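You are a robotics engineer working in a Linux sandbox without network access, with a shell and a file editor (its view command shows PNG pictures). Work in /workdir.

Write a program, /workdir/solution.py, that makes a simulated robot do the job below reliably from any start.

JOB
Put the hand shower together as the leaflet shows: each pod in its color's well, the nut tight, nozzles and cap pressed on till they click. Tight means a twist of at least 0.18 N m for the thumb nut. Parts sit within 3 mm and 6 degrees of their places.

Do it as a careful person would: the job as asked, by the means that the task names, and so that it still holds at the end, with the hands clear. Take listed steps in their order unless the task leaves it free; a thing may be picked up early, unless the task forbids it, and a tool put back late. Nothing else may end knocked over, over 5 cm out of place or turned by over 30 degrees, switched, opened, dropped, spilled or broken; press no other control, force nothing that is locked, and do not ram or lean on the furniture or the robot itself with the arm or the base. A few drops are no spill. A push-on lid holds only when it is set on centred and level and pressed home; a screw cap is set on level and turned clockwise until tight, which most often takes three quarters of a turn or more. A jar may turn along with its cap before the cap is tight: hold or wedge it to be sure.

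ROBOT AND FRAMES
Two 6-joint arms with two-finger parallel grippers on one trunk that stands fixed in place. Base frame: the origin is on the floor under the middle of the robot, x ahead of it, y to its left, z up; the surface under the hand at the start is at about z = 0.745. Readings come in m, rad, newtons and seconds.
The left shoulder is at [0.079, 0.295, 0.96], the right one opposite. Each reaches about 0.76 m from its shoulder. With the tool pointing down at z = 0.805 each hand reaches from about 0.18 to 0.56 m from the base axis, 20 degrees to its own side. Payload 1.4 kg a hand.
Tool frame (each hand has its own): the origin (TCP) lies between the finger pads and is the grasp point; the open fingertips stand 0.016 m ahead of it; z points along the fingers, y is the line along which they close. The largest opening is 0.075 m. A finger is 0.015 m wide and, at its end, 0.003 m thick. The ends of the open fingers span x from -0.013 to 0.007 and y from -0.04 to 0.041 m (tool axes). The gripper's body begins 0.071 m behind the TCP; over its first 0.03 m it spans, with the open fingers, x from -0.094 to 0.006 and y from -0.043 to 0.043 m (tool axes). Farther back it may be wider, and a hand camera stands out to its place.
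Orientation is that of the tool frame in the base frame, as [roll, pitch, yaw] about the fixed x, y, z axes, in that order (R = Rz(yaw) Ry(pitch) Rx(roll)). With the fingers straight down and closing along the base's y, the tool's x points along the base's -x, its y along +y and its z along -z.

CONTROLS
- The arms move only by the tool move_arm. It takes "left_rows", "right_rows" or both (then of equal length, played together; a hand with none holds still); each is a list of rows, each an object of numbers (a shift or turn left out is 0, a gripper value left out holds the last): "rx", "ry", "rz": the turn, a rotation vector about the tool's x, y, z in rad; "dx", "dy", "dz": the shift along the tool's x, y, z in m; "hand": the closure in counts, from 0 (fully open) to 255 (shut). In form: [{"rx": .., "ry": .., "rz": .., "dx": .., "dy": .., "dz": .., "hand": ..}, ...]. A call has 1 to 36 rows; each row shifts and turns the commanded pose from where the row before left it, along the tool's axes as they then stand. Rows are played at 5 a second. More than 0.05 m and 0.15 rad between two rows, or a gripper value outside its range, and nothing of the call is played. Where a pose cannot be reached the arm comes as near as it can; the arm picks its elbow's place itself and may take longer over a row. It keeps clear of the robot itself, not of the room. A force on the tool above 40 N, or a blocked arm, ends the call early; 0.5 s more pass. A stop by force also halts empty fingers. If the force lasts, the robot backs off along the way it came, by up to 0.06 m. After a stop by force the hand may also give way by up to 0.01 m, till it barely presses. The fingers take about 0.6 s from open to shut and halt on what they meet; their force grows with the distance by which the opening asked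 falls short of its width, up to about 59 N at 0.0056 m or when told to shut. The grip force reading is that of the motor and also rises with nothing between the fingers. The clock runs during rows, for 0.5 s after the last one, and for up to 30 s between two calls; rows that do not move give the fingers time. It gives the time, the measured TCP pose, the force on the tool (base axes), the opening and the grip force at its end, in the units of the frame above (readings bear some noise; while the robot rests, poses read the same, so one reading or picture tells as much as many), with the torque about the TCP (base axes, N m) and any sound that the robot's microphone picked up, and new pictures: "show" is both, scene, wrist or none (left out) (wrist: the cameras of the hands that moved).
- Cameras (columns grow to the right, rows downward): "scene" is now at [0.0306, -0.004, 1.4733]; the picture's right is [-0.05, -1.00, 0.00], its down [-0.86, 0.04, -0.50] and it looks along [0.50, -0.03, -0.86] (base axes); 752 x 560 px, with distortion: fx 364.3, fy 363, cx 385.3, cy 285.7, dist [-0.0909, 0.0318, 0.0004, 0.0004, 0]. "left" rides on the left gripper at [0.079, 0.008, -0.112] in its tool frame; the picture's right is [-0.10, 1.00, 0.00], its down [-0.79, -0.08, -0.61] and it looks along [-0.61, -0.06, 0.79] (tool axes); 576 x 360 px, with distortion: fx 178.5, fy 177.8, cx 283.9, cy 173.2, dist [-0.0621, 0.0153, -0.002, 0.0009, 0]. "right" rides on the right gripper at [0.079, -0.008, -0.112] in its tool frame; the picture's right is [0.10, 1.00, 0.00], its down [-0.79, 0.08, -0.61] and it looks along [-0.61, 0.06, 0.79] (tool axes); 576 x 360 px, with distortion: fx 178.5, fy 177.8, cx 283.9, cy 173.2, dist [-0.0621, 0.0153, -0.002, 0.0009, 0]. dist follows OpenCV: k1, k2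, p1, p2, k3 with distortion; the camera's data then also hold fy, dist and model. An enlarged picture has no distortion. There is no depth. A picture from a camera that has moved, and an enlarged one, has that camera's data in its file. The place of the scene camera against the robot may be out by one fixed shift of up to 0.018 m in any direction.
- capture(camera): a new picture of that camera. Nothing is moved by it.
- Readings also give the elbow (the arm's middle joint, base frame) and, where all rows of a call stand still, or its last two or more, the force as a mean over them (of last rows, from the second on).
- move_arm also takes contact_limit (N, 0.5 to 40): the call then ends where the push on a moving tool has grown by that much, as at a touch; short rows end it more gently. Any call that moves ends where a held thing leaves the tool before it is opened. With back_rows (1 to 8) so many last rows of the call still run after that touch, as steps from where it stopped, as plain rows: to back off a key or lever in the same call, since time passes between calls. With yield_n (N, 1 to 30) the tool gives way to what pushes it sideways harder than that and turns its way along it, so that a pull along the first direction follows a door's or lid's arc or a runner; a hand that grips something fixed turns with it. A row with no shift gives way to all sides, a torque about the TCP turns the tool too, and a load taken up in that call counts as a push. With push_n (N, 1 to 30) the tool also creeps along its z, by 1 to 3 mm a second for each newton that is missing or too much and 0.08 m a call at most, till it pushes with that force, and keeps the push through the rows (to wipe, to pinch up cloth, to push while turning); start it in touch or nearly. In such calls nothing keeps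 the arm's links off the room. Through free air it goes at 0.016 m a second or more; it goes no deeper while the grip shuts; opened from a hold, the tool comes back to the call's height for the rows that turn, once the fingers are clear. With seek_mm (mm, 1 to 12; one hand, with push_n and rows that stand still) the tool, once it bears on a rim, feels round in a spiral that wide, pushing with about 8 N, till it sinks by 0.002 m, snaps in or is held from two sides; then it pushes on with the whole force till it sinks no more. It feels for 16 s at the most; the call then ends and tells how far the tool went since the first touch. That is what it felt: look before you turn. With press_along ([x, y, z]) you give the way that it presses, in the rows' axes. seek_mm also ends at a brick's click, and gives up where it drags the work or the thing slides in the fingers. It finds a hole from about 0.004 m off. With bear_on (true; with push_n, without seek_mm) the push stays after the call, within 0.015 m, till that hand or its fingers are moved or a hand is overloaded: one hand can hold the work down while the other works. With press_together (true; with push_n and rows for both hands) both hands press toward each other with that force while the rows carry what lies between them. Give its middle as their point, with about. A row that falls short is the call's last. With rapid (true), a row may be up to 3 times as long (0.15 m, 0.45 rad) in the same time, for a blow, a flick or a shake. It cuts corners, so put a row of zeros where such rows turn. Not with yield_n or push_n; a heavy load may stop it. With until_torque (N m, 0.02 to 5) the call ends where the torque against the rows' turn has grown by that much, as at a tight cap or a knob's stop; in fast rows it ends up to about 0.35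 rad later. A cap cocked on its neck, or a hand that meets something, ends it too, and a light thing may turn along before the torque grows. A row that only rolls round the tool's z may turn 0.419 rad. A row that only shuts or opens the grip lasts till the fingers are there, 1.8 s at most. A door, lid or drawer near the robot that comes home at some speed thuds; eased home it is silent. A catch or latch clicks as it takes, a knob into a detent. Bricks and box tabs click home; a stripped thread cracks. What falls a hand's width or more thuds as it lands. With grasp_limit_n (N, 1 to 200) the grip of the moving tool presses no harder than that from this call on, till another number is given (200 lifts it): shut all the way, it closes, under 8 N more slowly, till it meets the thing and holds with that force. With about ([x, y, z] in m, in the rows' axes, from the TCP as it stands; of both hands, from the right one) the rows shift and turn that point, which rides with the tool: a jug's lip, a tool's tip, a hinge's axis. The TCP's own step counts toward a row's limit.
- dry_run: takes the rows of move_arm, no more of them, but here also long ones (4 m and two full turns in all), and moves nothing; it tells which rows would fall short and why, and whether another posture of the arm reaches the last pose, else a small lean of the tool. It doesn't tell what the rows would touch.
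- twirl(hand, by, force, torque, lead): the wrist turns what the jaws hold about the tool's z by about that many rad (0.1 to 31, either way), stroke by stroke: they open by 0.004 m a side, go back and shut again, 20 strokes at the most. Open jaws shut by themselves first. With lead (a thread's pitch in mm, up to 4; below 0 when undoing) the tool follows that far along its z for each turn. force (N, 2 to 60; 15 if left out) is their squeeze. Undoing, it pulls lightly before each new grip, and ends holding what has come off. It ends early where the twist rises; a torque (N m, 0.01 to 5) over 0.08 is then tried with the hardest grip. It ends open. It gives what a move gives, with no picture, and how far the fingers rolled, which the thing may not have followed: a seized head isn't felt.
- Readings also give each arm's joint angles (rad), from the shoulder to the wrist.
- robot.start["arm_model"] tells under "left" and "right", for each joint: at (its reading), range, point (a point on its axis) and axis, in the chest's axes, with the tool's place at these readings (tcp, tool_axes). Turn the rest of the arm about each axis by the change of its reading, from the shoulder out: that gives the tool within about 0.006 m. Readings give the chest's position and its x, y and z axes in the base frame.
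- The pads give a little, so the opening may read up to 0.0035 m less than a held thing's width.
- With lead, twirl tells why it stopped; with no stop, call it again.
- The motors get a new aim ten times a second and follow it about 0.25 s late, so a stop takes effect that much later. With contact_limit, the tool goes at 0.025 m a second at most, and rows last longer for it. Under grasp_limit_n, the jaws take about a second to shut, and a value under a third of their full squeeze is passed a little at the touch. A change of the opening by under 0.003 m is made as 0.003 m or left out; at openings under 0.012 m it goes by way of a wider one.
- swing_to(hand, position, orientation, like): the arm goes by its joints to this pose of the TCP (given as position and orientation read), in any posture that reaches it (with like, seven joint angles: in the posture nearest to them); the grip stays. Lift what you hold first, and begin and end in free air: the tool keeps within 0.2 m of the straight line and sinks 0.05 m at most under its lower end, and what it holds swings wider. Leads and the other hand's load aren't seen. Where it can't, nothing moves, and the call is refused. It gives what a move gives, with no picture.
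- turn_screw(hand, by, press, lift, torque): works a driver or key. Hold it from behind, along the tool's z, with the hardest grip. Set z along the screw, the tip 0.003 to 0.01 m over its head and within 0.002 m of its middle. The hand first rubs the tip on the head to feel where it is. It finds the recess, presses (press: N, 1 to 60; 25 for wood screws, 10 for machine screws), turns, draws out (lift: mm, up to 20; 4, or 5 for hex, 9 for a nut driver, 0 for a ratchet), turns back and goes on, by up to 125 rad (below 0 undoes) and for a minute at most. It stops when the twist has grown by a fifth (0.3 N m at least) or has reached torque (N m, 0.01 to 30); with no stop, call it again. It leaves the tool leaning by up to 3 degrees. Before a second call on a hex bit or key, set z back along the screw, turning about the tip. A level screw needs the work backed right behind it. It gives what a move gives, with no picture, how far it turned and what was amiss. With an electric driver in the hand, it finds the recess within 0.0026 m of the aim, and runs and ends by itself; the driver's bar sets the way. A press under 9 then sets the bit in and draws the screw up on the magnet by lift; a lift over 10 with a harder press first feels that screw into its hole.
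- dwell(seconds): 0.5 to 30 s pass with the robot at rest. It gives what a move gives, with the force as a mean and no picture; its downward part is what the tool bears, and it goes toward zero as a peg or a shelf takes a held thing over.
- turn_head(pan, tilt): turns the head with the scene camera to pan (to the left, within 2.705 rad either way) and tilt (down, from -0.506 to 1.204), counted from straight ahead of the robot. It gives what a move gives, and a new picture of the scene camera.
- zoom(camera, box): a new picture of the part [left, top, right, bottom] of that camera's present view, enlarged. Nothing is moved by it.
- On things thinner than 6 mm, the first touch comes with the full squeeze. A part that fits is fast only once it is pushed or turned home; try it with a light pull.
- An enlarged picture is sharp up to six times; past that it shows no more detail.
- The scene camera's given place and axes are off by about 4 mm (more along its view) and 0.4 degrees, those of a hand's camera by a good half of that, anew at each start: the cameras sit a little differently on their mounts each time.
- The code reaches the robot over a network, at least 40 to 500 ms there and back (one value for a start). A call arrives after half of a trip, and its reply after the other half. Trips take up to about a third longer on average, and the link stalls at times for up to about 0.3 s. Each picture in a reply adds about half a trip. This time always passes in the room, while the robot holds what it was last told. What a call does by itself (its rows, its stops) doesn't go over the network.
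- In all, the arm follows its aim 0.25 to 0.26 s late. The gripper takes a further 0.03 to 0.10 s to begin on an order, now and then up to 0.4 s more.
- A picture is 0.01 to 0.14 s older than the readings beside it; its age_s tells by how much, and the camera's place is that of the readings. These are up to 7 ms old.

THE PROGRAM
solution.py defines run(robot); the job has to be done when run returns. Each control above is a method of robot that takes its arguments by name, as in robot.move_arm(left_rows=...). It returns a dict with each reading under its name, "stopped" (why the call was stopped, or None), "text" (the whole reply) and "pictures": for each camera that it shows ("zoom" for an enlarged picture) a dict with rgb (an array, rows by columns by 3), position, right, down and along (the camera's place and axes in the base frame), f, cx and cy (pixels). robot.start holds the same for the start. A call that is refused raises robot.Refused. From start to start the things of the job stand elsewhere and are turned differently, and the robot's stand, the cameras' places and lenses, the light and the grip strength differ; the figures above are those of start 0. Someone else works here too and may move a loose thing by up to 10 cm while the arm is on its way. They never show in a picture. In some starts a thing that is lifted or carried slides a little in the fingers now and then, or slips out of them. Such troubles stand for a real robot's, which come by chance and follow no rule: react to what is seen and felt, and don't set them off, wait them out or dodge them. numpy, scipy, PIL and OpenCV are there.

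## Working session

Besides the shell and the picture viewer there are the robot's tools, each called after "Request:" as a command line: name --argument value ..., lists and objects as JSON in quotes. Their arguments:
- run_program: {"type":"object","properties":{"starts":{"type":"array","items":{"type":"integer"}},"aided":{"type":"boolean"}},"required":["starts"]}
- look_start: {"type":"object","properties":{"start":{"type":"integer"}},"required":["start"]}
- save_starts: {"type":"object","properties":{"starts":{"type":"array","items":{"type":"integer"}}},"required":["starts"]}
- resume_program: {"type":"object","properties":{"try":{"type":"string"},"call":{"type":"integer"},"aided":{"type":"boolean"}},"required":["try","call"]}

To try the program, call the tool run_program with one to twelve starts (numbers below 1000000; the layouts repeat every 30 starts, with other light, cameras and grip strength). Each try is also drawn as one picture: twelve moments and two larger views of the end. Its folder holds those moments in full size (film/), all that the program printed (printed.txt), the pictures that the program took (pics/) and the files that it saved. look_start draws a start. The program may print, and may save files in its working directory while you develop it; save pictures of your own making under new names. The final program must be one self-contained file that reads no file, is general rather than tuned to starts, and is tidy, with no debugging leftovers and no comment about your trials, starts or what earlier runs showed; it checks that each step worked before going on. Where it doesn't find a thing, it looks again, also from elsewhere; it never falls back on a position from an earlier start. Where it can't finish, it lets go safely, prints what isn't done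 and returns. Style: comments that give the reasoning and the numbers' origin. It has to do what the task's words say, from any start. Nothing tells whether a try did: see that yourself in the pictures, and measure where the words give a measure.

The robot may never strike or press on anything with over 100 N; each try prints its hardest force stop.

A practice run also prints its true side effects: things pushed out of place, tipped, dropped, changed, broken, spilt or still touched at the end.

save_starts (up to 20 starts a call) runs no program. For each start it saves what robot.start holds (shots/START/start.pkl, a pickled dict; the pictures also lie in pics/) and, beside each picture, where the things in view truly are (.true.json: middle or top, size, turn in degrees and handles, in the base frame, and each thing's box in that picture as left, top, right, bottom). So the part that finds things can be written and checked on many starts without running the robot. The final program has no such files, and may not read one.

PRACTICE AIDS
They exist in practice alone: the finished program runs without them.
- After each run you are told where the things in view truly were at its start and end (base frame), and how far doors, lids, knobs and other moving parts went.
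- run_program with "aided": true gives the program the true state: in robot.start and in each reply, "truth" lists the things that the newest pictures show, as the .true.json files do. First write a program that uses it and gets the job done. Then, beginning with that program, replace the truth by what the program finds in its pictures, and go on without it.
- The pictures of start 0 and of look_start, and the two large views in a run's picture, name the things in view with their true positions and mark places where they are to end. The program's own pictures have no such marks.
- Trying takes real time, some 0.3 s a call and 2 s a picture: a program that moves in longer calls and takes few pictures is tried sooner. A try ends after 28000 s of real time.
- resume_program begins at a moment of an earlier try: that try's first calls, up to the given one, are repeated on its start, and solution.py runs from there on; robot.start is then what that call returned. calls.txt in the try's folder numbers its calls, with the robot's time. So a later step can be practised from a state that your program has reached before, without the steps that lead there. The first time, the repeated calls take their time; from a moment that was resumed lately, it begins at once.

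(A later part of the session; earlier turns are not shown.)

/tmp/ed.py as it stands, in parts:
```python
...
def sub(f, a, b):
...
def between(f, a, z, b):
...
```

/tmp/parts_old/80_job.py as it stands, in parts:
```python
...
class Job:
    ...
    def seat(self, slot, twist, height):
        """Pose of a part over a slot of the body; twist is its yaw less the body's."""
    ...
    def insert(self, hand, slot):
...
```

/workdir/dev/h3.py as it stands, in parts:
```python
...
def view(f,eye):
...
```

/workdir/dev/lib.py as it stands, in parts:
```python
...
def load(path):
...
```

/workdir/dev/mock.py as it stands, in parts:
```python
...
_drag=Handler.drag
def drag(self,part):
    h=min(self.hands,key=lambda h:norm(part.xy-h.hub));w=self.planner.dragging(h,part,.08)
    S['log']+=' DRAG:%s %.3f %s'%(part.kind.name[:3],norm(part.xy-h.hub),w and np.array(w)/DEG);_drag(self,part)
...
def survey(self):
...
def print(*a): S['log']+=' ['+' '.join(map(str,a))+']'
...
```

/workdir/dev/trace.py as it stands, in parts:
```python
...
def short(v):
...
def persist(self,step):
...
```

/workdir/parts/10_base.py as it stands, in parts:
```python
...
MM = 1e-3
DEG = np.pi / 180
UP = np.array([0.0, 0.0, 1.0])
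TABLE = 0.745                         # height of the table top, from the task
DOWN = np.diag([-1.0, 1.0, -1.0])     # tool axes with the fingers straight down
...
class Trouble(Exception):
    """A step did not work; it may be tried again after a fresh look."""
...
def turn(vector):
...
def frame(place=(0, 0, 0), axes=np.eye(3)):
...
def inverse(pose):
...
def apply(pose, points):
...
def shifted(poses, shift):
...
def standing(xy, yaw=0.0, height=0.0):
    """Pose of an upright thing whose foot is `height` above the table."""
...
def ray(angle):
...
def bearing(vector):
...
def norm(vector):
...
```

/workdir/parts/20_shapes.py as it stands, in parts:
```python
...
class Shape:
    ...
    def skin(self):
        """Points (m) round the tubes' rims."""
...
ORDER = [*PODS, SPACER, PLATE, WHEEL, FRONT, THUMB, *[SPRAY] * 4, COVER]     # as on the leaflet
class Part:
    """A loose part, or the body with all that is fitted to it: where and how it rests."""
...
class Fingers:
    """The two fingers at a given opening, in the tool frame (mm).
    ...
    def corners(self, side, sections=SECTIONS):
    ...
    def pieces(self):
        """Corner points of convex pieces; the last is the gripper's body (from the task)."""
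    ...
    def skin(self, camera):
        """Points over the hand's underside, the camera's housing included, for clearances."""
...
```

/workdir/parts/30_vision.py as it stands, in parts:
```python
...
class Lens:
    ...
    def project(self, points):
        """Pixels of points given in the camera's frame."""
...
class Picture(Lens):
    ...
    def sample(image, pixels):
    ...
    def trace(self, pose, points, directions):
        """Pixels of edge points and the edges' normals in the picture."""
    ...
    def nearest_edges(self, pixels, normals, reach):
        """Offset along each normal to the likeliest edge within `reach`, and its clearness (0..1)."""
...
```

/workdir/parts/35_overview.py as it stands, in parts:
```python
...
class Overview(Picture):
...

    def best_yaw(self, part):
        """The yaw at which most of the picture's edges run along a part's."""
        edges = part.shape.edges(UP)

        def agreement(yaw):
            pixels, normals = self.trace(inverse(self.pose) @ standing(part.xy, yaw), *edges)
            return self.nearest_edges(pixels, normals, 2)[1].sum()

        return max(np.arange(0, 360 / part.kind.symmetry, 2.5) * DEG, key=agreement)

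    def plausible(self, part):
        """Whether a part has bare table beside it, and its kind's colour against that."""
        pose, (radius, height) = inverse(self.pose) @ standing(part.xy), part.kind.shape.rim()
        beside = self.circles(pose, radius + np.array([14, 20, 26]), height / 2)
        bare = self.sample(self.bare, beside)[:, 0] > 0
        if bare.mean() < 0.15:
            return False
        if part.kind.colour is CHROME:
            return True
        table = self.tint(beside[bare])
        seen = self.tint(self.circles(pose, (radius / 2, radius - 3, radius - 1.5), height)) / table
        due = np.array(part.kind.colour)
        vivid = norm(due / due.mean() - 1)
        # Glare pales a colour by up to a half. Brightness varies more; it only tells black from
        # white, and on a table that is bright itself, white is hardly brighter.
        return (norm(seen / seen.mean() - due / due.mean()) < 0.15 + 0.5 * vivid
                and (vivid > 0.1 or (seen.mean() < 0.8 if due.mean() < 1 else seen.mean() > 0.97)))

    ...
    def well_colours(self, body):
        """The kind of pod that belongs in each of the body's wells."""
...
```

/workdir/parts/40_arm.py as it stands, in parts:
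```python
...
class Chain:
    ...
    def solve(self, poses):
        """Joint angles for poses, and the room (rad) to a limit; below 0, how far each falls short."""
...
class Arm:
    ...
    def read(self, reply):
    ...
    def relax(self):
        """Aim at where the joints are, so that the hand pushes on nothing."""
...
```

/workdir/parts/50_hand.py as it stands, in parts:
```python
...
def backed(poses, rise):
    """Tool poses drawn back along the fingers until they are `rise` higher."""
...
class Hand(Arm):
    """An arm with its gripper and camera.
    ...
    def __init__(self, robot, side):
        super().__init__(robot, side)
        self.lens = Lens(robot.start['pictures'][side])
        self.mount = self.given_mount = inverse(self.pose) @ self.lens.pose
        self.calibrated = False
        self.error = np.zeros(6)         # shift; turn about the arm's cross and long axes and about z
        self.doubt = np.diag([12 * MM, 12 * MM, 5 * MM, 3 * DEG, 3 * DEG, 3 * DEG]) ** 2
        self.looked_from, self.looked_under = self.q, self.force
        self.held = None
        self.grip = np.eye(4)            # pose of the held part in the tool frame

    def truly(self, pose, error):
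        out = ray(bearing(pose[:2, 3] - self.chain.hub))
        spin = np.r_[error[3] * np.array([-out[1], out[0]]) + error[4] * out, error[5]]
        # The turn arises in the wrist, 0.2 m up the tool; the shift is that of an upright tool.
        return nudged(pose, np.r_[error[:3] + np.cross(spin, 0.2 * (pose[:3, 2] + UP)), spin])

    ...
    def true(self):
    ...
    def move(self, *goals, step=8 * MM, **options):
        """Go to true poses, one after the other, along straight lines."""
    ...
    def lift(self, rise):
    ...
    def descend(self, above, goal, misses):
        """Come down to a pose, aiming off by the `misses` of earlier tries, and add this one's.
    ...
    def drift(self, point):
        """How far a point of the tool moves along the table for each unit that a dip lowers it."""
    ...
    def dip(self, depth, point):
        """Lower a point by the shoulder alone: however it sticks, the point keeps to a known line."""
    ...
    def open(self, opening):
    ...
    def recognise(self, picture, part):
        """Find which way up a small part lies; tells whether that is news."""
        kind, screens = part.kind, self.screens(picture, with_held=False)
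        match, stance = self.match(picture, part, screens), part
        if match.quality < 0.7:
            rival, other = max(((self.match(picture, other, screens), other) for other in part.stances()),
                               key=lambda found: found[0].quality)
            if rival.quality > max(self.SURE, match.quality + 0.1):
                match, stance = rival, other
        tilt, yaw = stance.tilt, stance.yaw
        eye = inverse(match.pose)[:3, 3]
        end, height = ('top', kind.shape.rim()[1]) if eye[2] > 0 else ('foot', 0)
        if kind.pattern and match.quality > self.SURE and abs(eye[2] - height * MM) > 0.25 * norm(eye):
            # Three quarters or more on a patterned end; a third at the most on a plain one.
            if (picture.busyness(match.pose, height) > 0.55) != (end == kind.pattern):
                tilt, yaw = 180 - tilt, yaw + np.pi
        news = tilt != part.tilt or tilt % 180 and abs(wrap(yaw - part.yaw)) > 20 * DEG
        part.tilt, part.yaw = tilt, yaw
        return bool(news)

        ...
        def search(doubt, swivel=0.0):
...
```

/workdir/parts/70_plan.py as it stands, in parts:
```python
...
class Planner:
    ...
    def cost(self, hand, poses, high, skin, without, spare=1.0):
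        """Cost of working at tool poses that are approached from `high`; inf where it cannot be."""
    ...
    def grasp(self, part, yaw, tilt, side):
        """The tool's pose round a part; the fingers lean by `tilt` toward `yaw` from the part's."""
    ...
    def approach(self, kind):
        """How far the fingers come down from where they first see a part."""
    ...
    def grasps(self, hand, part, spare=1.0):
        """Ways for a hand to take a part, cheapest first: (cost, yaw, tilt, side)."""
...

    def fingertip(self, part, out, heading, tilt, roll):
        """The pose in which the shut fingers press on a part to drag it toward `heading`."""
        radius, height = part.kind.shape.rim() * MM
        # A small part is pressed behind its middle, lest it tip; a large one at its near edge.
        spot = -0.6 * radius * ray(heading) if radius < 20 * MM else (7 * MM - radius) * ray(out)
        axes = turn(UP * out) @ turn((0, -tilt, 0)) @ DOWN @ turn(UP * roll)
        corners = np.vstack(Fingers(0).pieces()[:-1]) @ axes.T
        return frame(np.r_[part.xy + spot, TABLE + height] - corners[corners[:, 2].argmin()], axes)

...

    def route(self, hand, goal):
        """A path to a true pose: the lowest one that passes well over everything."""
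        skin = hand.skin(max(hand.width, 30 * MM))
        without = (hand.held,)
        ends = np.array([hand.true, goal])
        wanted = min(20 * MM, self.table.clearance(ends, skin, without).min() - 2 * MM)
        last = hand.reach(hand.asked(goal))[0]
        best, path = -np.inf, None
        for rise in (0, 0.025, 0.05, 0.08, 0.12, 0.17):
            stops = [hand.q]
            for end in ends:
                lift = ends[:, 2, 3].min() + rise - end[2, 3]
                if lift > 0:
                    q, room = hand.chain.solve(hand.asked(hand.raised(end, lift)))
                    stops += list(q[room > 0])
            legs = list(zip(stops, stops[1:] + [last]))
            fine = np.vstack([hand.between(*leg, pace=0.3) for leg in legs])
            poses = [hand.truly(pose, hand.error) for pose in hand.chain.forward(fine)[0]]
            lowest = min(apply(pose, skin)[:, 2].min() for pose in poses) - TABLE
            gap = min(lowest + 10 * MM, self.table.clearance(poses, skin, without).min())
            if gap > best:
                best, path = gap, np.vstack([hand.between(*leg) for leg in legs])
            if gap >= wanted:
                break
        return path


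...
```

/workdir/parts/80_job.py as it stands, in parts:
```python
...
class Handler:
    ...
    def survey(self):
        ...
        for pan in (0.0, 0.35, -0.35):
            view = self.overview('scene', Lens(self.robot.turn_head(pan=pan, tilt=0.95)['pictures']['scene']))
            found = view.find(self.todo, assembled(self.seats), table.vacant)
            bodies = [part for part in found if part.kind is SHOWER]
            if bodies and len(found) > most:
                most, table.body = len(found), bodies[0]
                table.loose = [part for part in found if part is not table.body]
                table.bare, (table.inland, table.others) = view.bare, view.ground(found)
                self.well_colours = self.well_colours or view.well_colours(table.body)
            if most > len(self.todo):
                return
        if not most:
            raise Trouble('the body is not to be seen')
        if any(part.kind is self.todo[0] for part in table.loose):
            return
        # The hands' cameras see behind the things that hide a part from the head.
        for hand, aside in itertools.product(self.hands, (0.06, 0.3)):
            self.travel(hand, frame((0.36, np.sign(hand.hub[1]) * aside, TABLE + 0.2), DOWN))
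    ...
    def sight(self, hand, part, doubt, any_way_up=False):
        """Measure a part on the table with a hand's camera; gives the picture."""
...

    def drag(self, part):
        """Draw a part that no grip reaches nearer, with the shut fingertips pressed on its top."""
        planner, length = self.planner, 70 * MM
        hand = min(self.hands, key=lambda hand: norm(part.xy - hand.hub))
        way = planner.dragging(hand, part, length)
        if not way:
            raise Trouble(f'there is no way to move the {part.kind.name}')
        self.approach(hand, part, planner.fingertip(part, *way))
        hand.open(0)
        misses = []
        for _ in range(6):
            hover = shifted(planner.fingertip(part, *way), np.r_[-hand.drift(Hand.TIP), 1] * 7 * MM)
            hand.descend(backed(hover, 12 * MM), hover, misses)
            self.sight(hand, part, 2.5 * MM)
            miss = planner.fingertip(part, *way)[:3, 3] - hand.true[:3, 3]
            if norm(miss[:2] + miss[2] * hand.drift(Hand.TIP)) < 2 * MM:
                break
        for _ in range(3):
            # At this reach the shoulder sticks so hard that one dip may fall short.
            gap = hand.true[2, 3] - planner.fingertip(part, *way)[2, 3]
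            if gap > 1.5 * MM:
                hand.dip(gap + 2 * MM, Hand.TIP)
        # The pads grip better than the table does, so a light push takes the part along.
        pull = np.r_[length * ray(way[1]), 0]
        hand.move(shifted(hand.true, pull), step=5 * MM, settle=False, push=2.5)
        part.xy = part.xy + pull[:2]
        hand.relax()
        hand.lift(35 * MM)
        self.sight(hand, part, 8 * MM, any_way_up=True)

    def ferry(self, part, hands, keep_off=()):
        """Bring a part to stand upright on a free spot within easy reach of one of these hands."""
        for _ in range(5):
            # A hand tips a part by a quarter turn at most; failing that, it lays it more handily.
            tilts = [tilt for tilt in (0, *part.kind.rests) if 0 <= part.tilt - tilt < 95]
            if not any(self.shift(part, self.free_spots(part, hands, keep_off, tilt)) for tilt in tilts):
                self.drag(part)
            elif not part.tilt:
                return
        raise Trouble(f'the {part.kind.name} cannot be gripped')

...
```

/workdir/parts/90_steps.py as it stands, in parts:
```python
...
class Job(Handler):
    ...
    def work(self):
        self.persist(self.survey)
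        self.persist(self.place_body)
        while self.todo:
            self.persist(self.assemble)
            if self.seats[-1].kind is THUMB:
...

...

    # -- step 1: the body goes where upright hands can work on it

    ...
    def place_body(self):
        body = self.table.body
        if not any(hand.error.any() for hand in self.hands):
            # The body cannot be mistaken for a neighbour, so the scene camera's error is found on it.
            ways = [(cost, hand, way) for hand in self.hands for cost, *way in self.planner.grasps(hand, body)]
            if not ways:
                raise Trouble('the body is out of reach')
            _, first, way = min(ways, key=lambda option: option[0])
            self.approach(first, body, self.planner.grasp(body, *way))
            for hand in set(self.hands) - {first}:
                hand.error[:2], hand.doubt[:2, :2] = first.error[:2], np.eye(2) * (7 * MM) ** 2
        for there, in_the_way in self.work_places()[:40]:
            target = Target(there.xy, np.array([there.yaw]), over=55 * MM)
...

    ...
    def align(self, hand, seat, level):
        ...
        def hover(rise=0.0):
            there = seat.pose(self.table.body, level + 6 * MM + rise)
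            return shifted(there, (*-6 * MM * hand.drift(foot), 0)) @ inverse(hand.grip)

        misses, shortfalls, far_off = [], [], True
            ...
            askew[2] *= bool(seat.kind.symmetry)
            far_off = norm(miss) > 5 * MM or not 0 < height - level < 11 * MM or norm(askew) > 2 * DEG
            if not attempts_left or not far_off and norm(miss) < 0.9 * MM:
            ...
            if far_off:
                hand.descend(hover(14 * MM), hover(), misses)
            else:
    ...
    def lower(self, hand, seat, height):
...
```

View /workdir/v/a.png

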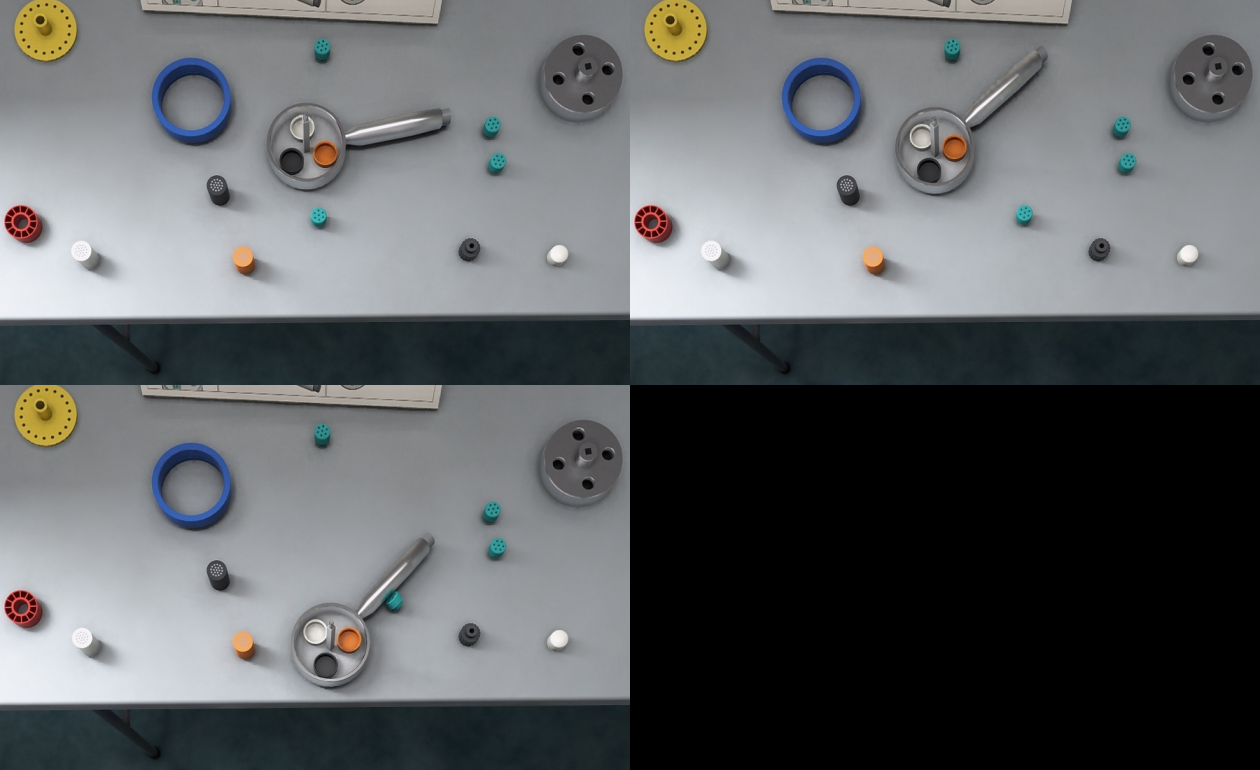

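```bash
cd /workdir && sed -n 240,282p runs/032_start159/log.txt | cut -c1-220; echo; sed -n 82,112p runs/032_start163/log.txt | cut -c1-220; echo;  sed -n 84,100p runs/032_start157/log.txt | cut -c1-220;  sed -n 128,140p runs/032_start159/log.txt | cut -c1-220
```

```text
188   349   measure body q0.55 dx [ 0.8 -0.6  0.0 -1.1  0.7 -2.5  0.5  0.7 -0.0] at [407.2 -40.4] 270.3 err [11.5  3.4 -4.7 -1.8  0.1 -1.2]
188   349   slides_home left spreader plate
189   352    move to [408.8 -40.8  91.4] tcp[408.0 -42.0  90.8] foot[407.9 -42.7  69.4] lean 0.4 F[ 0.1  1.4 -0.8] Mz 0.01 w 18.2
190   352     feel q0.80 dx [ 0.0 -0.0 -0.1 -0.0  0.0 -0.0] grip [ 0.7  0.1 21.4]
190   352     measure body q0.57 dx [ 0.1  0.2  1.1 -0.3 -1.4 -0.3  0.2  0.1 -0.2] at [407.3 -40.2] 271.3 err [11.2  2.0 -5.0 -1.6  0.2 -1.3]
190   352    gauge [-0.6  3.0] h 69.6 tcp[408.1 -42.6  90.9] foot[407.9 -43.2  69.6] lean 0.3 F[ 0.1  1.4 -0.8] Mz 0.01 w 18.2
191   356    inch [0.7 1.9] tcp[407.3 -42.0  90.4] foot[407.2 -42.4  69.0] lean 1.1 F[ 0.0  0.2 -0.9] Mz 0.00 w 18.2
192   356     feel q0.80 dx [-0.0 -0.0 -0.0 -0.0  0.0  0.0] grip [ 0.7  0.0 21.4]
192   356     measure body q0.56 dx [-0.3 -0.6 -0.2  0.3  0.4 -0.1  0.1  0.0  0.0] at [407.0 -40.8] 271.1 err [11.5  2.4 -5.0 -1.5  0.2 -1.3]
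192   356    gauge [-0.8  0.9] h 69.0 tcp[408.0 -41.3  90.3] foot[407.8 -41.7  69.0] lean 1.0 F[ 0.0  0.2 -0.9] Mz 0.00 w 18.2
193   360    dip 0.01096 [ 0.7  0.0 21.4] tcp[406.9 -40.8  80.7] foot[406.5 -41.0  59.3] lean 1.4 F[-1.6  1.7  0.6] Mz 0.01 w 18.2
194   360     feel q0.83 dx [ 0.1 -0.0 -0.1 -0.0 -0.0  0.0] grip [ 0.8  0.0 21.3]
194   360     measure body q0.56 dx [-0.2  0.4  0.3  0.1 -0.3  0.7  0.1  0.1 -0.0] at [406.8 -40.4] 271.4 err [11.6  2.1 -4.4 -1.3  0.3 -1.3]
194   360    gauge [0.1 0.2] h 60.2 tcp[407.2 -40.4  81.6] foot[406.7 -40.5  60.2] lean 1.6 F[-1.6  1.7  0.6] Mz 0.01 w 18.2
195   364    move to [407.1 -39.6  49.3] tcp[407.9 -40.8  52.5] foot[407.6 -41.6  31.2] lean 0.0 F[ 1.0 -0.8  3.8] Mz -0.04 w 18.2
196   364     feel q0.80 dx [-0.1  0.0  0.1 -0.0  0.3 -0.0] grip [ 0.7  0.1 21.4]
196   364     measure body q0.71 dx [ 0.4  0.2  0.0 -0.3 -0.3  1.0  0.2  0.5 -0.0] at [407.2 -40.2] 271.4 err [11.3  1.8 -3.3 -1.1  0.8 -1.3]
196   364    gauge [-0.2  0.9] h 32.1 tcp[407.6 -40.5  53.5] foot[407.3 -41.0  32.1] lean 0.3 F[ 1.0 -0.8  3.8] Mz -0.04 w 18.2
199   369   move to [406.6 -41.8  84.2] tcp[407.3 -42.7  84.3] F[ 1.7 -0.4 -0.3] Mz -0.04 w 27.1
200   369   measure body q0.58 dx [-0.0 -1.0 -0.4 -0.0  0.2 -0.9 -0.5  0.2  0.0] at [407.1 -41.2] 271.0 err [11.3  2.0 -4.2 -1.6  1.0 -1.3]
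200   369   inspect spreader plate q0.82 [-0.3 -0.7  0.3 -0.0] model h 32.0
200   369  CHECKPOINT assemble spreader plate
200   369  assemble
200   369   take right rotor@[255.3 172.8] (3.039,0,1)
200   369    approach right rotor@[255.3 172.8] [254.3 172.9  20.0]
204   389      TEXT move_arm ["right hand out of reach, approached as far as the arm can: row 4 (row 4: the arm would meet the robot's body; short by 0.007 m and 0.017 rad)"] []
205   390     !! travel Stopped('the right arm fell short')
205   390    !! approach Stopped('the right arm fell short')
205   390   !! take Stopped('the right arm fell short')
205   390  !! assemble Stopped('the right arm fell short')
205   390  PRINT Trouble: the right arm fell short.
205   390  withdraw
208   394   move to [270.8 167.7 121.0] tcp[270.6 166.6 120.0] F[ 0.3  1.0 -0.8] Mz -0.01 w 44.6
208   394  survey
217   406   find  9 rotor@[255.3 172.8] body@[405.0 -45.6] face plate@[ 526.5 -367.8] cap@[585.1  -5.4] nozzle@[ 272.2 -427.7] nozzle@[289.5  41.1] thumb nut@[ 329.6 -238.3] nozzle@[330.8  -3.2] nozzle@[ 286.6 -188.5]
217   406  assemble
217   406   take right rotor@[255.3 172.8] (-0.626,0,1)
217   406    approach right rotor@[255.3 172.8] [256.1 172.2  20.0]
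220   425     travel right to [256.1 172.2  57.5] tcp[253.7 175.4  59.2] F[ 0.1 -1.8  0.9] Mz 0.02 w 44.6
222   426     measure rotor q0.78 dx [ 0.5 -0.5 -0.0 -0.7  0.8 -7.4  0.2 -0.8 -0.0] at [255.8 172.2] -0.0 err [12.5 -4.5 -9.8  0.6 -2.4  0.8]
223   429    move to [256.6 171.6  20.0] tcp[253.5 171.2  18.9] F[-2.5 -3.6 -0.1] Mz -0.02 w 61.7
224   429    measure rotor q0.75 dx [ 0.2  0.0 -0.0 -0.5 -0.1 -0.4  0.1 -0.1  0.0] at [256.0 172.3] -0.0 err [ 12.0  -4.5 -10.3   0.7  -2.5   0.8]
225   433    inch [ 3.6 -0.8] tcp[255.2 172.3  19.5] F[0.3 0.0 0.2] Mz 0.00 w 61.7

 76   128     feel q0.62 dx [-0.1 -0.0  0.3  0.0  0.1  0.0] grip [-0.0 -0.1 27.2]
 76   128     measure body q0.75 dx [-0.1  0.5  0.1  0.0 -0.2  0.0 -0.0  0.0  0.0] at [364.5 -70.1] -83.9 err [23.9 23.6 -8.0  5.4  0.5 -0.9]
 76   128    gauge [ 0.3 -0.5] h 7.6 tcp[393.3 -66.3  34.8] foot[392.0 -66.6   7.6] lean 1.7 F[-3.9  3.2  0.8] Mz -0.03 w 26.6
 77   130    move to [392.8 -66.7  29.2] tcp[394.1 -68.0  33.9] foot[393.6 -68.7   6.7] lean 0.6 F[ 3.5 -3.5  0.6] Mz -0.04 w 26.6
 78   130     feel q0.45 dx [-0.2 -0.0 -0.1  0.0 -0.9  0.0] grip [-0.5 -0.1 27.1]
 78   130     measure body q0.78 dx [ 0.6 -0.9  0.0 -0.3  0.4 -1.9  0.1 -0.0  0.0] at [365.0 -70.9] -83.9 err [23.7 24.0 -9.9  5.4  0.5 -0.9]
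 78   130    gauge [-0.6 -0.3] h 5.7 tcp[393.6 -67.3  32.8] foot[393.5 -67.7   5.7] lean 0.8 F[ 3.5 -3.5  0.6] Mz -0.04 w 26.6
 81   134   move to [393.3 -67.1  61.7] tcp[392.9 -66.3  61.0] F[ 0.8 -0.5 -0.8] Mz -0.01 w 35.5
 82   134   measure body q0.68 dx [-0.4  0.4  0.2  0.1 -0.1  0.6  0.1 -0.0 -0.0] at [364.6 -70.5] -83.7 err [23.7 23.9 -9.2  5.5  0.5 -0.9]
 82   134   inspect white pod q0.84 [-0.2  0.5 -0.2  0.0] model h 6.0
 82   134  CHECKPOINT assemble white pod
 82   134  assemble
 82   134   take left black pod@[487.2 126.0] (-0.4561,0,1)
 82   134    approach left black pod@[487.2 126.0] [488.1 125.6  28.5]
 83   139     travel left to [488.1 125.6  57.5] tcp[487.3 123.5  55.4] F[ 0.4 -1.1 -0.8] Mz 0.03 w 35.5
 85   140      busyness 0 0.93
 85   140     recognise False 0 180
 85   140     measure black pod q0.32 dx [-1.0  3.0  0.0  0.1 -0.3  0.3 -0.0 -0.0 -0.1] at [486.2 129.0] 180.0 err [23.9 23.7 -8.9  5.5  0.5 -1.0]
 85   140    !! move Trouble('the left arm cannot reach that far')
 85   140   !! take Trouble('the left arm cannot reach that far')
 85   140  !! assemble Trouble('the left arm cannot reach that far')
 85   140  PRINT Trouble: the left arm cannot reach that far.
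 85   140  withdraw
 88   146   move to [487.3 122.1 120.5] tcp[486.8 123.0 119.4] F[-1.2  0.3  0.3] Mz 0.04 w 50.6
 88   146  survey
 96   153   find  13 spreader plate@[555.0 350.6] spacer ring@[611.3 184.1] rotor@[366.9 115.3] face plate@[ 597.1 -363.6] body@[365.2 -66.5] black pod@[487.3 126.0] orange pod@[452.3   4.4] cap@[ 445.0 -406.4] thumb nut
 96   153  assemble
 96   153   take left black pod@[487.3 126.0] (-0.9791,0,1)
 96   153    approach left black pod@[487.3 126.0] [487.9 125.2  28.5]
 98   168     travel left to [487.9 125.2  57.5] tcp[487.1 125.4  58.9] F[-1.0  0.2 -0.1] Mz 0.03 w 50.6
100   169      busyness 26.0 0.94

 90   186     feel q0.54 dx [ 0.0 -0.0 -0.0 -0.0  0.1  0.0] grip [ 5.1  0.0 27.9]
 90   186     measure body q0.67 dx [-0.0  0.2  0.0  0.0 -0.1  0.3  0.1 -0.0 -0.0] at [340.5  -0.4] -86.8 err [ 7.0  3.8 -3.6  1.2  1.5  0.2]
 90   186    gauge [-1.9  2.6] h 19.4 tcp[366.9  -1.5  47.5] foot[370.3  -1.4  19.4] lean 0.8 F[ 0.0  0.1 -1.1] Mz -0.04 w 26.6
 91   190    dip 0.01286 [ 5.1  0.0 27.9] tcp[364.5   0.7  33.9] foot[367.5   1.3   5.7] lean 1.4 F[-0.8  2.1  0.9] Mz -0.04 w 26.6
 92   190     feel q0.26 dx [-5.1 -1.2  1.5  0.1  2.0 -1.1] grip [ 4.9 -0.0 28.0]
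 92   190     measure body q0.65 dx [-0.3  0.1 -0.2  0.1 -0.1  0.2 -0.2  0.0  0.0] at [340.2  -0.3] -87.0 err [ 7.1  3.8 -3.5  1.0  1.5  0.2]
 92   190    gauge [ 0.3 -0.2] h 6.0 tcp[364.7   0.8  34.2] foot[367.9   1.4   6.0] lean 1.0 F[-0.8  2.1  0.9] Mz -0.04 w 26.6
 93   194    move to [364.5   0.9  30.1] tcp[365.2  -0.2  34.6] foot[368.9   0.0   6.5] lean 0.1 F[ 2.0 -2.3  1.3] Mz 0.01 w 26.6
 94   194     feel q0.14 dx [-2.1 -6.3 -4.1  0.4  9.9 -5.1] grip [ 4.9 -0.0 28.0]
 95   194     feel q0.23 dx [-7.5  0.2  1.1  0.0 -1.3 -0.5] grip [ 4.9 -0.0 28.0]
 95   194    !! gauge Trouble('the white pod has shifted in the fingers')
 95   194   !! slides_home Trouble('the white pod has shifted in the fingers')
 95   194  !! assemble Trouble('the white pod has shifted in the fingers')
 95   194  PRINT Trouble: the white pod has shifted in the fingers.
 95   194  withdraw
 96   201   move to [365.4  -0.2 133.2] tcp[364.8  -0.1 132.4] foot[368.5   0.1 104.3] lean 0.1 F[ 1.3 -0.2  0.2] Mz 0.01 w 26.6
 96   201   put left T[576.7 185.6]/0
101   182    feel q0.90 dx [ 1.2  0.0 -0.6 -0.2 -0.3 -0.0] grip [ 1.4  0.0 26.7]
102   185   travel right to [394.4 -60.4 115.7] tcp[394.6 -58.6 114.8] foot[393.6 -60.1  88.1] lean 0.1 F[ 0.6  1.7 -0.2] Mz 0.00 w 26.7
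103   185   feel q0.87 dx [-0.0 -0.0  0.0 -0.0  0.0 -0.0] grip [ 1.4  0.0 26.8]
104   185   measure body q0.72 dx [-1.0 -5.7 -1.9  0.8  4.1 -0.8  0.0  0.1  0.6] at [406.0 -43.2] -91.0 err [13.2 -1.0 -2.8  0.4 -1.5  0.9]
104   185   slides_home right orange pod
105   190    move to [394.1 -64.5  45.2] tcp[390.4 -67.9  37.1] foot[388.9 -70.0  10.4] lean 1.7 F[ 0.5  1.3 -1.4] Mz 0.00 w 26.7
106   190     feel q0.30 dx [ 0.6  2.1  4.7  0.1 -2.3 -0.4] grip [-10.7   0.0  22.7]
106   190    !! gauge Trouble('the orange pod has shifted in the fingers')
106   190   !! slides_home Trouble('the orange pod has shifted in the fingers')
106   190  !! assemble Trouble('the orange pod has shifted in the fingers')
106   190  PRINT Trouble: the orange pod has shifted in the fingers.
106   190  withdraw
107   194   move to [390.8 -66.4 135.9] tcp[390.9 -65.9 135.8] foot[396.6 -58.1 112.6] lean 33.4 F[ 0.4  0.9 -0.7] Mz 0.01 w 26.7
```

```bash
cd /workdir && cat > dev/j3.py <<'E'
import re,glob,sys,numpy as np
np.set_printoptions(precision=1,suppress=True,linewidth=220)
num=lambda s:np.array(re.findall(r'-?\d+\.?\d*',s),float)
allv=[]
for f in sorted(glob.glob('runs/%s_start*/log.txt'%sys.argv[1])):
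    L=open(f).read().splitlines();out={'left':[],'right':[]}
    for i,l in enumerate(L[:-1]):
        m=re.search(r' (slides|clicks)_home (left|right)',l)
        if m:
            n=re.search(r'move to \[(.*?)\] tcp\[(.*?)\]',L[i+1])
            if n: d=num(n[2])-num(n[1]);out[m[2]].append(d[2]);allv.append(d)
    print(f[5:17],'L',np.array(out['left']),'R',np.array(out['right']))
a=np.array(allv);print(a.mean(0),a.std(0),np.percentile(a[:,2],[1,5,50,95,99]))
E
./py dev/j3.py 032; ./py dev/j3.py 027
```

```text
032_start150 L [ 0.7 -2.8 -1.5  0.1 -1.6  0.9  0.9  1.6  2.8  0.4 -0.5] R [-0.1  1.8]
032_start151 L [ 0.6  1.9 -0.9 -3.4  2.1  2.1] R [-1.4 -1.2  0.8 -3.7 -0.8  0.5 -0.4]
032_start152 L [ 0.2 -0.1 -1.2 -2.3  5.9 -0.5  1.  -1.6] R [-0.3  0.5  0.1  0.   0.4]
032_start153 L [-2.9 -1.1 -1.9 -0.8 -0.3  0.3 -2.5 -2.6 -7.1 -0.2] R [ 0.9  0.5 -1.6]
032_start154 L [-0.1 -1.  -0.3 -4.4  0.3  1.9 -0.2] R [-1.3 -2.4  0.3 -0.5 -2.9 -2.9]
032_start155 L [-3.2  0.9  1.3  0.1  0.9  2.1  0.5 -1.5] R [-3.6  0.8  0.8 -1.2  0.6]
032_start156 L [ 1.3  2.1 -2.3  2.   1.3 -0.8 -0.9 -1.3 -0.4] R [-1.8  0.  -1.   0.1 -1.6 -1.1 -4.9]
032_start157 L [ 0.4  0.2  0.6  1.8 -0.7  2.6  2.  -0.9] R [-0.8  1.1 -2.4 -2.   0.7 -5.1]
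032_start159 L [ 0.8  0.6  0.5 -0.6] R [-8.1  0.3 -0.4 -1.1 -1.2  4.   3.2  0.8  3.4  4.4]
032_start161 L [-2.   0.1 -1.   1.4  3.  -1.7  1.4 -1.2 -0.5] R [-0.3  0.9 -0.4 -0.4]
032_start162 L [-3.3  1.8  0.7 -0.1] R []
032_start163 L [ 2.6  0.7  1.1 -1.9  0.3] R [-1.  -1.9  0.2 -0.6 -1.3 -1.3  1.3 -0.1]
[-0.8  0.1 -0.3] [1.3 1.3 1.9] [-6.1 -3.3 -0.1  2.6  4.2]
027_start128 L [-0.9  0.6  1.   1.2 -4.3 -4.8 -3.8 -0.9] R [-3.8 -2.3 -2.5 -1.4 -0.8]
027_start130 L [ 1.1  0.3 -1.5  2.1  2.5] R [-0.3 -2.2 -1.8]
027_start134 L [-2.3 -1.1 -1.2 -2.7] R [ 1.   1.1 -0.6  0.6  0.8 -0.9 -0.1  0.9 -1.4]
027_start135 L [ 1.7  0.6  0.1  0.7  0.3  0.3 -0.5  1.5] R [-2.3 -0.9  0.1  2.5  0.2  1.  -1.3]
027_start136 L [-0.5  1.   0.5  0.6  0.6  1.9 -2.4 -2.3 -2.3] R [-2.  -1.3  0.   0.   0.9  1.  -2.9  1.1  0.4 -3.6  0.9 -1.6 -0.8 -0.2  0.3  1.2]
027_start138 L [-0.3 -0.2  2.2  0.7 -0.9 -0.8  0.3] R [-0.9  0.4  1.8  0.2 -2.  -1.8 -2.  -2.9  1.3]
027_start139 L [-2.6  1.   0.4  0.5  0.8  0.5 -0.7  1.4] R [-1.4 -1.3  1.7 -0.9 -6.6 -1.   0.6 -0.2]
027_start141 L [ 0.6  0.5 -0.1 -0.2  0.1  0.3 -5.3 -9.4] R [ 1.1 -1.   5.8 -1.6 -0.8 -0.6 -1.   1.3]
027_start144 L [] R []
027_start145 L [ 1.7 -0.3  0.6  0.9  0.6 -3.6  3.9 -6.4  2.5 -2.1 -3.9 -2. ] R [50.9 -1.  -1.1  1.2 -0.2 -3.6]
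027_start146 L [ 0.9 -0.6  2.1  1.1  0.1  1.1  1.9  2.2] R [-0.1  0.2  2.3  1.4  2.3  1.7]
027_start147 L [ 1.1 -1.6 -0.2 -1.3 -0.2 -0.1 -0.3] R [0.6]
[-0.3 -0.1 -0. ] [2.  1.6 4.5] [-6.5 -3.8 -0.   2.2  4.6]
```

```bash
cd /workdir && cat > dev/j4.py <<'E'
exec(open('/workdir/dev/lib.py').read())
job=load('runs/032_start162/ck_181.pkl');h=job.hands[1];h.error[:]=0
print(h.chain.limits.T,h.hub,h.chain.point)
def pose(R,z,tilt,roll,yaw,opening):
    axes=turn(UP*yaw*DEG)@turn((0,-tilt*DEG,0))@DOWN@turn(UP*roll*DEG)
    c=np.vstack(Fingers(opening).pieces()[:-1])@axes.T
    tips=np.vstack([Fingers(opening).corners(s,Fingers.SECTIONS[:1]) for s in (1,-1)])@axes.T
    return frame(np.r_[h.hub+(R,0),TABLE+z]-tips[tips[:,2].argmin()],axes)
for z in (0.003,0.017):
 for opening in (0,0.075):
  for tilt in (50,60,70,75,80):
    row=[]
    for roll in (-110,-90,-60,60,90,110):
        best=(0,0,0)
        for yaw in (-20,-10,0,10,20):
            Rs=np.arange(0.66,0.78,0.002);P=np.array([pose(R,z,tilt,roll,yaw,opening) for R in Rs])
            ok=h.chain.solve(P)[1]>0.0
            if ok.any():
                i=np.flatnonzero(ok)[-1];sk=Fingers(opening).skin(h.mount);low=apply(P[i],sk[sk[:,2]<0])[:,2].min()-TABLE
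                best=max(best,(round(Rs[i]*1e3),yaw,round(low*1e3)))
        row.append(best)
    print(z,opening,tilt,row)
E
./py dev/j4.py; for n in 12; do python3 -c "
import json;d=json.load(open('shots/$n/pics/000_scene.true.json'));print([(t['name'],t['centre']) for t in d['things']])"; done; grep -h "start (base" -r runs/*start42/ 2>/dev/null | head -2
```

```text
[[-2.583 -1.536  0.45  -1.536  0.035 -2.059]
 [ 3.019  2.059  3.054  1.536  3.107  2.059]] [ 0.06 -0.3 ] [[ 0.06  -0.3    0.919]
 [ 0.077 -0.31   0.96 ]
 [ 0.098 -0.323  1.223]
 [ 0.316 -0.45   1.232]
 [ 0.35  -0.47   1.159]
 [ 0.316 -0.45   1.123]]
0.003 0 50 [(740, 10, 2), (732, 20, 13), (716, 20, 13), (716, -10, 13), (732, -20, 13), (740, -10, 2)]
0.003 0 60 [(758, 10, -18), (754, 20, 10), (742, 20, 10), (742, -10, 10), (754, -20, 10), (758, -10, -18)]
0.003 0 70 [(764, 20, -36), (764, 20, -6), (758, 20, -1), (758, -10, -11), (764, -10, -6), (764, -10, -36)]
0.003 0 75 [(762, 20, -45), (766, 20, -15), (764, 10, -9), (764, -10, -24), (766, -20, -15), (762, -10, -45)]
0.003 0 80 [(758, 20, -53), (764, 20, -22), (764, 20, -22), (764, -10, -38), (764, -20, -22), (758, -10, -53)]
0.003 0.075 50 [(722, 10, 7), (712, 20, 13), (692, 10, 13), (692, -10, 13), (712, -20, 13), (722, -10, 7)]
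0.003 0.075 60 [(746, 10, -4), (740, 20, 10), (724, 10, 10), (724, -10, 10), (740, -20, 10), (746, -10, -4)]
0.003 0.075 70 [(766, 20, -21), (760, 20, 7), (750, 10, 6), (750, -10, 6), (760, -20, 7), (766, -20, -21)]
0.003 0.075 75 [(768, 20, -29), (764, 20, 2), (758, 10, 3), (758, -10, 3), (766, -20, 2), (768, -20, -29)]
0.003 0.075 80 [(770, 20, -37), (768, 20, -5), (764, 10, -4), (764, -10, -6), (768, -20, -5), (770, -20, -37)]
0.017 0 50 [(742, 10, 16), (734, 20, 27), (716, 20, 27), (716, -10, 27), (734, -20, 27), (742, -10, 16)]
0.017 0 60 [(760, 10, -4), (756, 20, 24), (744, 20, 24), (742, -10, 24), (756, -20, 24), (760, -10, -4)]
0.017 0 70 [(768, 20, -22), (768, 20, 8), (762, 10, 13), (762, -10, 3), (768, -20, 8), (768, -10, -22)]
0.017 0 75 [(768, 20, -31), (768, 20, -1), (766, 20, 5), (766, -10, -10), (768, -10, -1), (768, -10, -31)]
0.017 0 80 [(764, 20, -39), (768, 20, -8), (768, 20, -8), (768, -10, -24), (768, -20, -8), (764, -10, -39)]
0.017 0.075 50 [(722, 10, 21), (712, 20, 27), (692, 10, 27), (692, -10, 27), (712, -20, 27), (722, -10, 21)]
0.017 0.075 60 [(748, 10, 10), (740, 20, 24), (726, 10, 24), (726, -10, 24), (740, -20, 24), (748, -10, 10)]
0.017 0.075 70 [(768, 20, -7), (762, 20, 21), (752, 10, 20), (752, -10, 20), (762, -20, 21), (768, -20, -7)]
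0.017 0.075 75 [(772, 20, -15), (768, 20, 16), (760, 10, 17), (760, -10, 17), (768, -20, 16), (772, -20, -15)]
0.017 0.075 80 [(774, 20, -23), (772, 20, 9), (766, 10, 10), (766, -10, 8), (772, -20, 9), (774, -20, -23)]
[('hand shower body', [0.555, -0.039, 0.783]), ('white filter pod', [0.558, 0.336, 0.758]), ('black filter pod', [0.472, 0.403, 0.758]), ('orange filter pod', [0.437, 0.154, 0.758]), ('spacer ring', [0.569, 0.222, 0.754]), ('spreader plate', [0.795, 0.325, 0.754]), ('rotor', [0.421, 0.294, 0.752]), ('face plate', [0.623, -0.37, 0.76]), ('spray nozzle', [0.423, 0.093, 0.754]), ('spray nozzle', [0.405, -0.08, 0.754]), ('spray nozzle', [0.741, -0.045, 0.754]), ('spray nozzle', [0.4, -0.03, 0.754]), ('thumb nut', [0.525, -0.208, 0.754]), ('center cap', [0.588, -0.241, 0.752])]
```

```bash
cd /workdir && rm -rf old/parts_c11 && cp -r parts old/parts_c11 && cat > /tmp/ed1.py <<'E'
import sys,os;sys.path.insert(0,'/workdir/dev');from ed import *
B,S,V,O,A,H,T,P,J,X=sorted(os.listdir('parts'))
between(P,"    def fingertip(self","    def route(self",'''    def hook(self, part, yaw, tilt, roll):
        """The pose in which the shut fingers, leaning toward `yaw`, reach over a part's top edge.

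        Their sloping side then pushes that edge down and back, along a line that meets the table
        under the part, so that it slides and does not tip.
        """
        *_, inner, outer, _, top = max(part.shape.tubes, key=lambda tube: tube[5] + tube[3] / 2 * (tube[3] < 20))
        if part.tilt:
            inner, outer = 0, part.kind.radius - 2
            top = np.ptp(apply(part.pose, part.shape.skin())[:, 2]) / MM - 2
        edge = np.r_[part.xy + (-inner if inner > 10 else outer) * MM * ray(yaw), TABLE + top * MM]
        axes = turn(UP * yaw) @ turn((0, -tilt, 0)) @ DOWN @ turn(UP * roll)
        return frame(edge - axes @ np.array([1, -3.5 * np.sign(roll), 7.5]) * MM, axes)

    def dragging(self, hand, part, length):
        """The cheapest way to drag a part inward: the arguments for `hook`, or None."""
        out = bearing(part.xy - hand.hub)
        tubes = self.table.tubes(without=(part,))

        def crowding(yaw):
            path = part.xy - np.outer((0.3, 0.65, 1), length * ray(yaw))
            gaps = np.linalg.norm(path[:, None] - tubes[:, :2], axis=2) - tubes[:, 3]
            return abs(yaw - out) + 100 * max(0, (part.kind.radius + 20) * MM - gaps.min())

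        # Rolled a quarter turn, the hand can lean far without its camera meeting the table.
        ways = list(itertools.product(out + np.arange(-80, 81, 10) * DEG,
                                      np.array([0, 20, 40, 52, 60, 66]) * DEG, (-90 * DEG, 90 * DEG)))
        poses = np.array([self.hook(part, *way) for way in ways])
        ends = shifted(poses, [(*-length * ray(way[0]), 0) for way in ways])
        costs = self.cost(hand, poses, ends, Fingers(0).skin(hand.mount), (part,), spare=0.3)
        costs += [crowding(yaw) + 2 * abs(tilt - 60 * DEG) for yaw, tilt, _ in ways]
        return ways[costs.argmin()] if np.isfinite(costs.min()) else None

''')
between(J,"    def drag(self","    def ferry(self",'''    def drag(self, part):
        """Draw a part that no grip reaches nearer, with the shut fingers hooked over it."""
        planner, length = self.planner, 75 * MM
        for hand in sorted(self.hands, key=lambda hand: norm(part.xy - hand.hub)):
            way = planner.dragging(hand, part, length)
            if way:
                break
        else:
            raise Trouble(f'there is no way to move the {part.kind.name}')
        self.approach(hand, part, planner.hook(part, *way))
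        hand.open(0)
        misses = []
        for _ in range(6):
            hover = shifted(planner.hook(part, *way), np.r_[-hand.drift(Hand.TIP), 1] * 12 * MM)
            hand.descend(backed(hover, 10 * MM), hover, misses)
            self.sight(hand, part, 2.5 * MM)
            miss = planner.hook(part, *way)[:3, 3] - hand.true[:3, 3]
            if norm(miss[:2] + miss[2] * hand.drift(Hand.TIP)) < 2.5 * MM:
                break
        for _ in range(3):
            # At this reach the shoulder sticks so hard that one dip may fall short.
            gap = hand.true[2, 3] - planner.hook(part, *way)[2, 3]
            if gap > 2 * MM:
                hand.dip(gap + 1 * MM, Hand.TIP)
        pull = np.r_[-length * ray(way[0]), 0]
        hand.move(shifted(hand.true, pull), step=5 * MM, settle=False, push=1.5)
        part.xy = part.xy + pull[:2]
        hand.relax()
        hand.lift(35 * MM)
        self.sight(hand, part, 8 * MM, any_way_up=True)

''')
# yaw of the body
between(O,"    def best_yaw(self","    def plausible(self",'''    def best_yaw(self, part):
        """The yaw at which most of the picture's edges run along a part's."""
        edges = part.shape.edges(UP)
        solids = part.shape.tubes[:, [0, 1, 5]] * MM

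        def agreement(yaw):
            pose = inverse(self.pose) @ standing(part.xy, yaw)
            # The body's wells look alike in three yaws, but its handle cannot lie on bare table.
            covered = self.sample(self.bare, self.project(apply(pose, solids))) == 0
            return self.nearest_edges(*self.trace(pose, *edges), 2)[1].sum() * covered.mean()

        return max(np.arange(360 // part.kind.symmetry) * DEG, key=agreement)

''')
sub(H,"""        part.tilt, part.yaw = tilt, yaw
""","""        part.tilt, part.yaw = tilt, yaw if tilt % 180 else part.yaw
""")
sub(J,"""                self.well_colours = self.well_colours or view.well_colours(table.body)
""","""                if not self.seats:
                    self.well_colours = view.well_colours(table.body)
""")
sub(X,"""        self.persist(self.survey)
        self.persist(self.place_body)
""","""        self.persist(self.survey)
        self.persist(self.register)
        self.persist(self.place_body)
""")
sub(X,"""        body = self.table.body
        if not any(hand.error.any() for hand in self.hands):
            # The body cannot be mistaken for a neighbour, so the scene camera's error is found on it.
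            ways = [(cost, hand, way) for hand in self.hands for cost, *way in self.planner.grasps(hand, body)]
            if not ways:
                raise Trouble('the body is out of reach')
            _, first, way = min(ways, key=lambda option: option[0])
            self.approach(first, body, self.planner.grasp(body, *way))
            for hand in set(self.hands) - {first}:
                hand.error[:2], hand.doubt[:2, :2] = first.error[:2], np.eye(2) * (7 * MM) ** 2
""","""        body = self.table.body
""")
sub(X,"""    # -- step 1: the body goes""","""    def register(self):
        \"\"\"Find the scene camera's error on the body, which cannot be mistaken for a neighbour.\"\"\"
        body, seen_at = self.table.body, self.table.body.xy
        for hand in self.hands:
            hand.forget()
        ways = [(cost, hand, way) for hand in self.hands for cost, *way in self.planner.grasps(hand, body)]
        if not ways:
            raise Trouble('the body is out of reach')
        _, first, way = min(ways, key=lambda option: option[0])
        self.approach(first, body, self.planner.grasp(body, *way))
        # If someone has moved the body meanwhile, that shift would pass for the camera's error.
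        self.survey()
        if norm(self.table.body.xy - seen_at) > 4 * MM:
            raise Trouble('the body has been moved')
        for hand in set(self.hands) - {first}:
            hand.error[:2], hand.doubt[:2, :2] = first.error[:2], np.eye(2) * (7 * MM) ** 2

    # -- step 1: the body goes""")
sub(H,"""        self.error = np.zeros(6)         # shift; turn about the arm's cross and long axes and about z
        self.doubt = np.diag([12 * MM, 12 * MM, 5 * MM, 3 * DEG, 3 * DEG, 3 * DEG]) ** 2
        self.looked_from, self.looked_under = self.q, self.force
        self.held = None
        self.grip = np.eye(4)            # pose of the held part in the tool frame
""","""        self.looked_from, self.looked_under = self.q, self.force
        self.held = None
        self.grip = np.eye(4)            # pose of the held part in the tool frame
        self.forget()

    def forget(self):
        self.error = np.zeros(6)         # shift; turn about the arm's cross and long axes and about z
        self.doubt = np.diag([12 * MM, 12 * MM, 5 * MM, 3 * DEG, 3 * DEG, 3 * DEG]) ** 2
""")
sub(X,"""            there = seat.pose(self.table.body, level + 6 * MM + rise)
            return shifted(there, (*-6 * MM * hand.drift(foot), 0)) @ inverse(hand.grip)
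""","""            # A move ends within 2 mm of its height as a rule, but now and then 7 mm lower.
            there = seat.pose(self.table.body, level + 8 * MM + rise)
            return shifted(there, (*-8 * MM * hand.drift(foot), 0)) @ inverse(hand.grip)
""")
sub(X,"not 0 < height - level < 11 * MM","not 0 < height - level < 13 * MM")
sub(X,"hand.descend(hover(14 * MM), hover(), misses)","hand.descend(hover(12 * MM), hover(), misses)")
E
python3 /tmp/ed1.py && cat dev/ed.py && cat > dev/j5.py <<'E'
exec(open('/workdir/dev/lib.py').read())
job=load('runs/032_start162/ck_181.pkl')
for k in ORDER+[]:
    p=Part(k,(0.5,0));T=job.planner.hook(p,0,60*DEG,90*DEG);c=np.vstack(Fingers(0).pieces()[:-1]);w=apply(T,c);print(k.name,(w[w[:,2].argmin()]-(0.5,0,TABLE))*1e3)
for p in job.table.loose:
    for h in job.hands:
        w=job.planner.dragging(h,p,0.075)
        print(p.kind.name,h.side,'%.3f'%norm(p.xy-h.hub),w and (np.array(w)-(bearing(p.xy-h.hub),0,0))/DEG)
E
./py dev/j5.py
```

```text
import sys
def sub(f, a, b):
    p='/workdir/parts/'+f; s=open(p).read()
    assert s.count(a)==1, (f, s.count(a), a[:80])
    open(p,'w').write(s.replace(a,b))
def between(f, a, z, b):
    "replace from a up to (not including) z"
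    p='/workdir/parts/'+f; s=open(p).read()
    assert s.count(a)==1, (f, s.count(a), a[:80])
    i=s.index(a); j=s.index(z,i+1) if z else len(s)
    open(p,'w').write(s[:i]+b+s[j:])
white pod [21.428  5.5   22.866]
black pod [21.428  5.5   22.866]
orange pod [21.428  5.5   22.866]
spacer ring [-38.072   5.5    15.866]
spreader plate [17.028  5.5   13.866]
rotor [-2.972  5.5    9.866]
face plate [20.428  5.5   26.366]
thumb nut [15.428  5.5   14.866]
nozzle [17.428  5.5   13.466]
nozzle [17.428  5.5   13.466]
nozzle [17.428  5.5   13.466]
nozzle [17.428  5.5   13.466]
cap [14.428  5.5   11.366]
spreader plate left 0.747 None
spreader plate right 0.977 None
rotor left 0.361 [-40.  60. -90.]
rotor right 0.701 [  0.  60. -90.]
face plate left 0.888 None
face plate right 0.570 [  0.  60. -90.]
cap left 0.765 None
cap right 0.531 [10. 60. 90.]
nozzle left 0.417 [-10.  60. -90.]
nozzle right 0.534 [-60.  52. -90.]
thumb nut left 0.696 [  0.  60. -90.]
thumb nut right 0.471 [20. 60. 90.]
nozzle left 0.399 [-20.  60. -90.]
nozzle right 0.481 [-10.  52. -90.]
nozzle left 0.673 [ 0. 60. 90.]
nozzle right 0.332 [-40.  60. -90.]
nozzle left 0.774 None
nozzle right 0.732 [ 10.  66. -90.]
```

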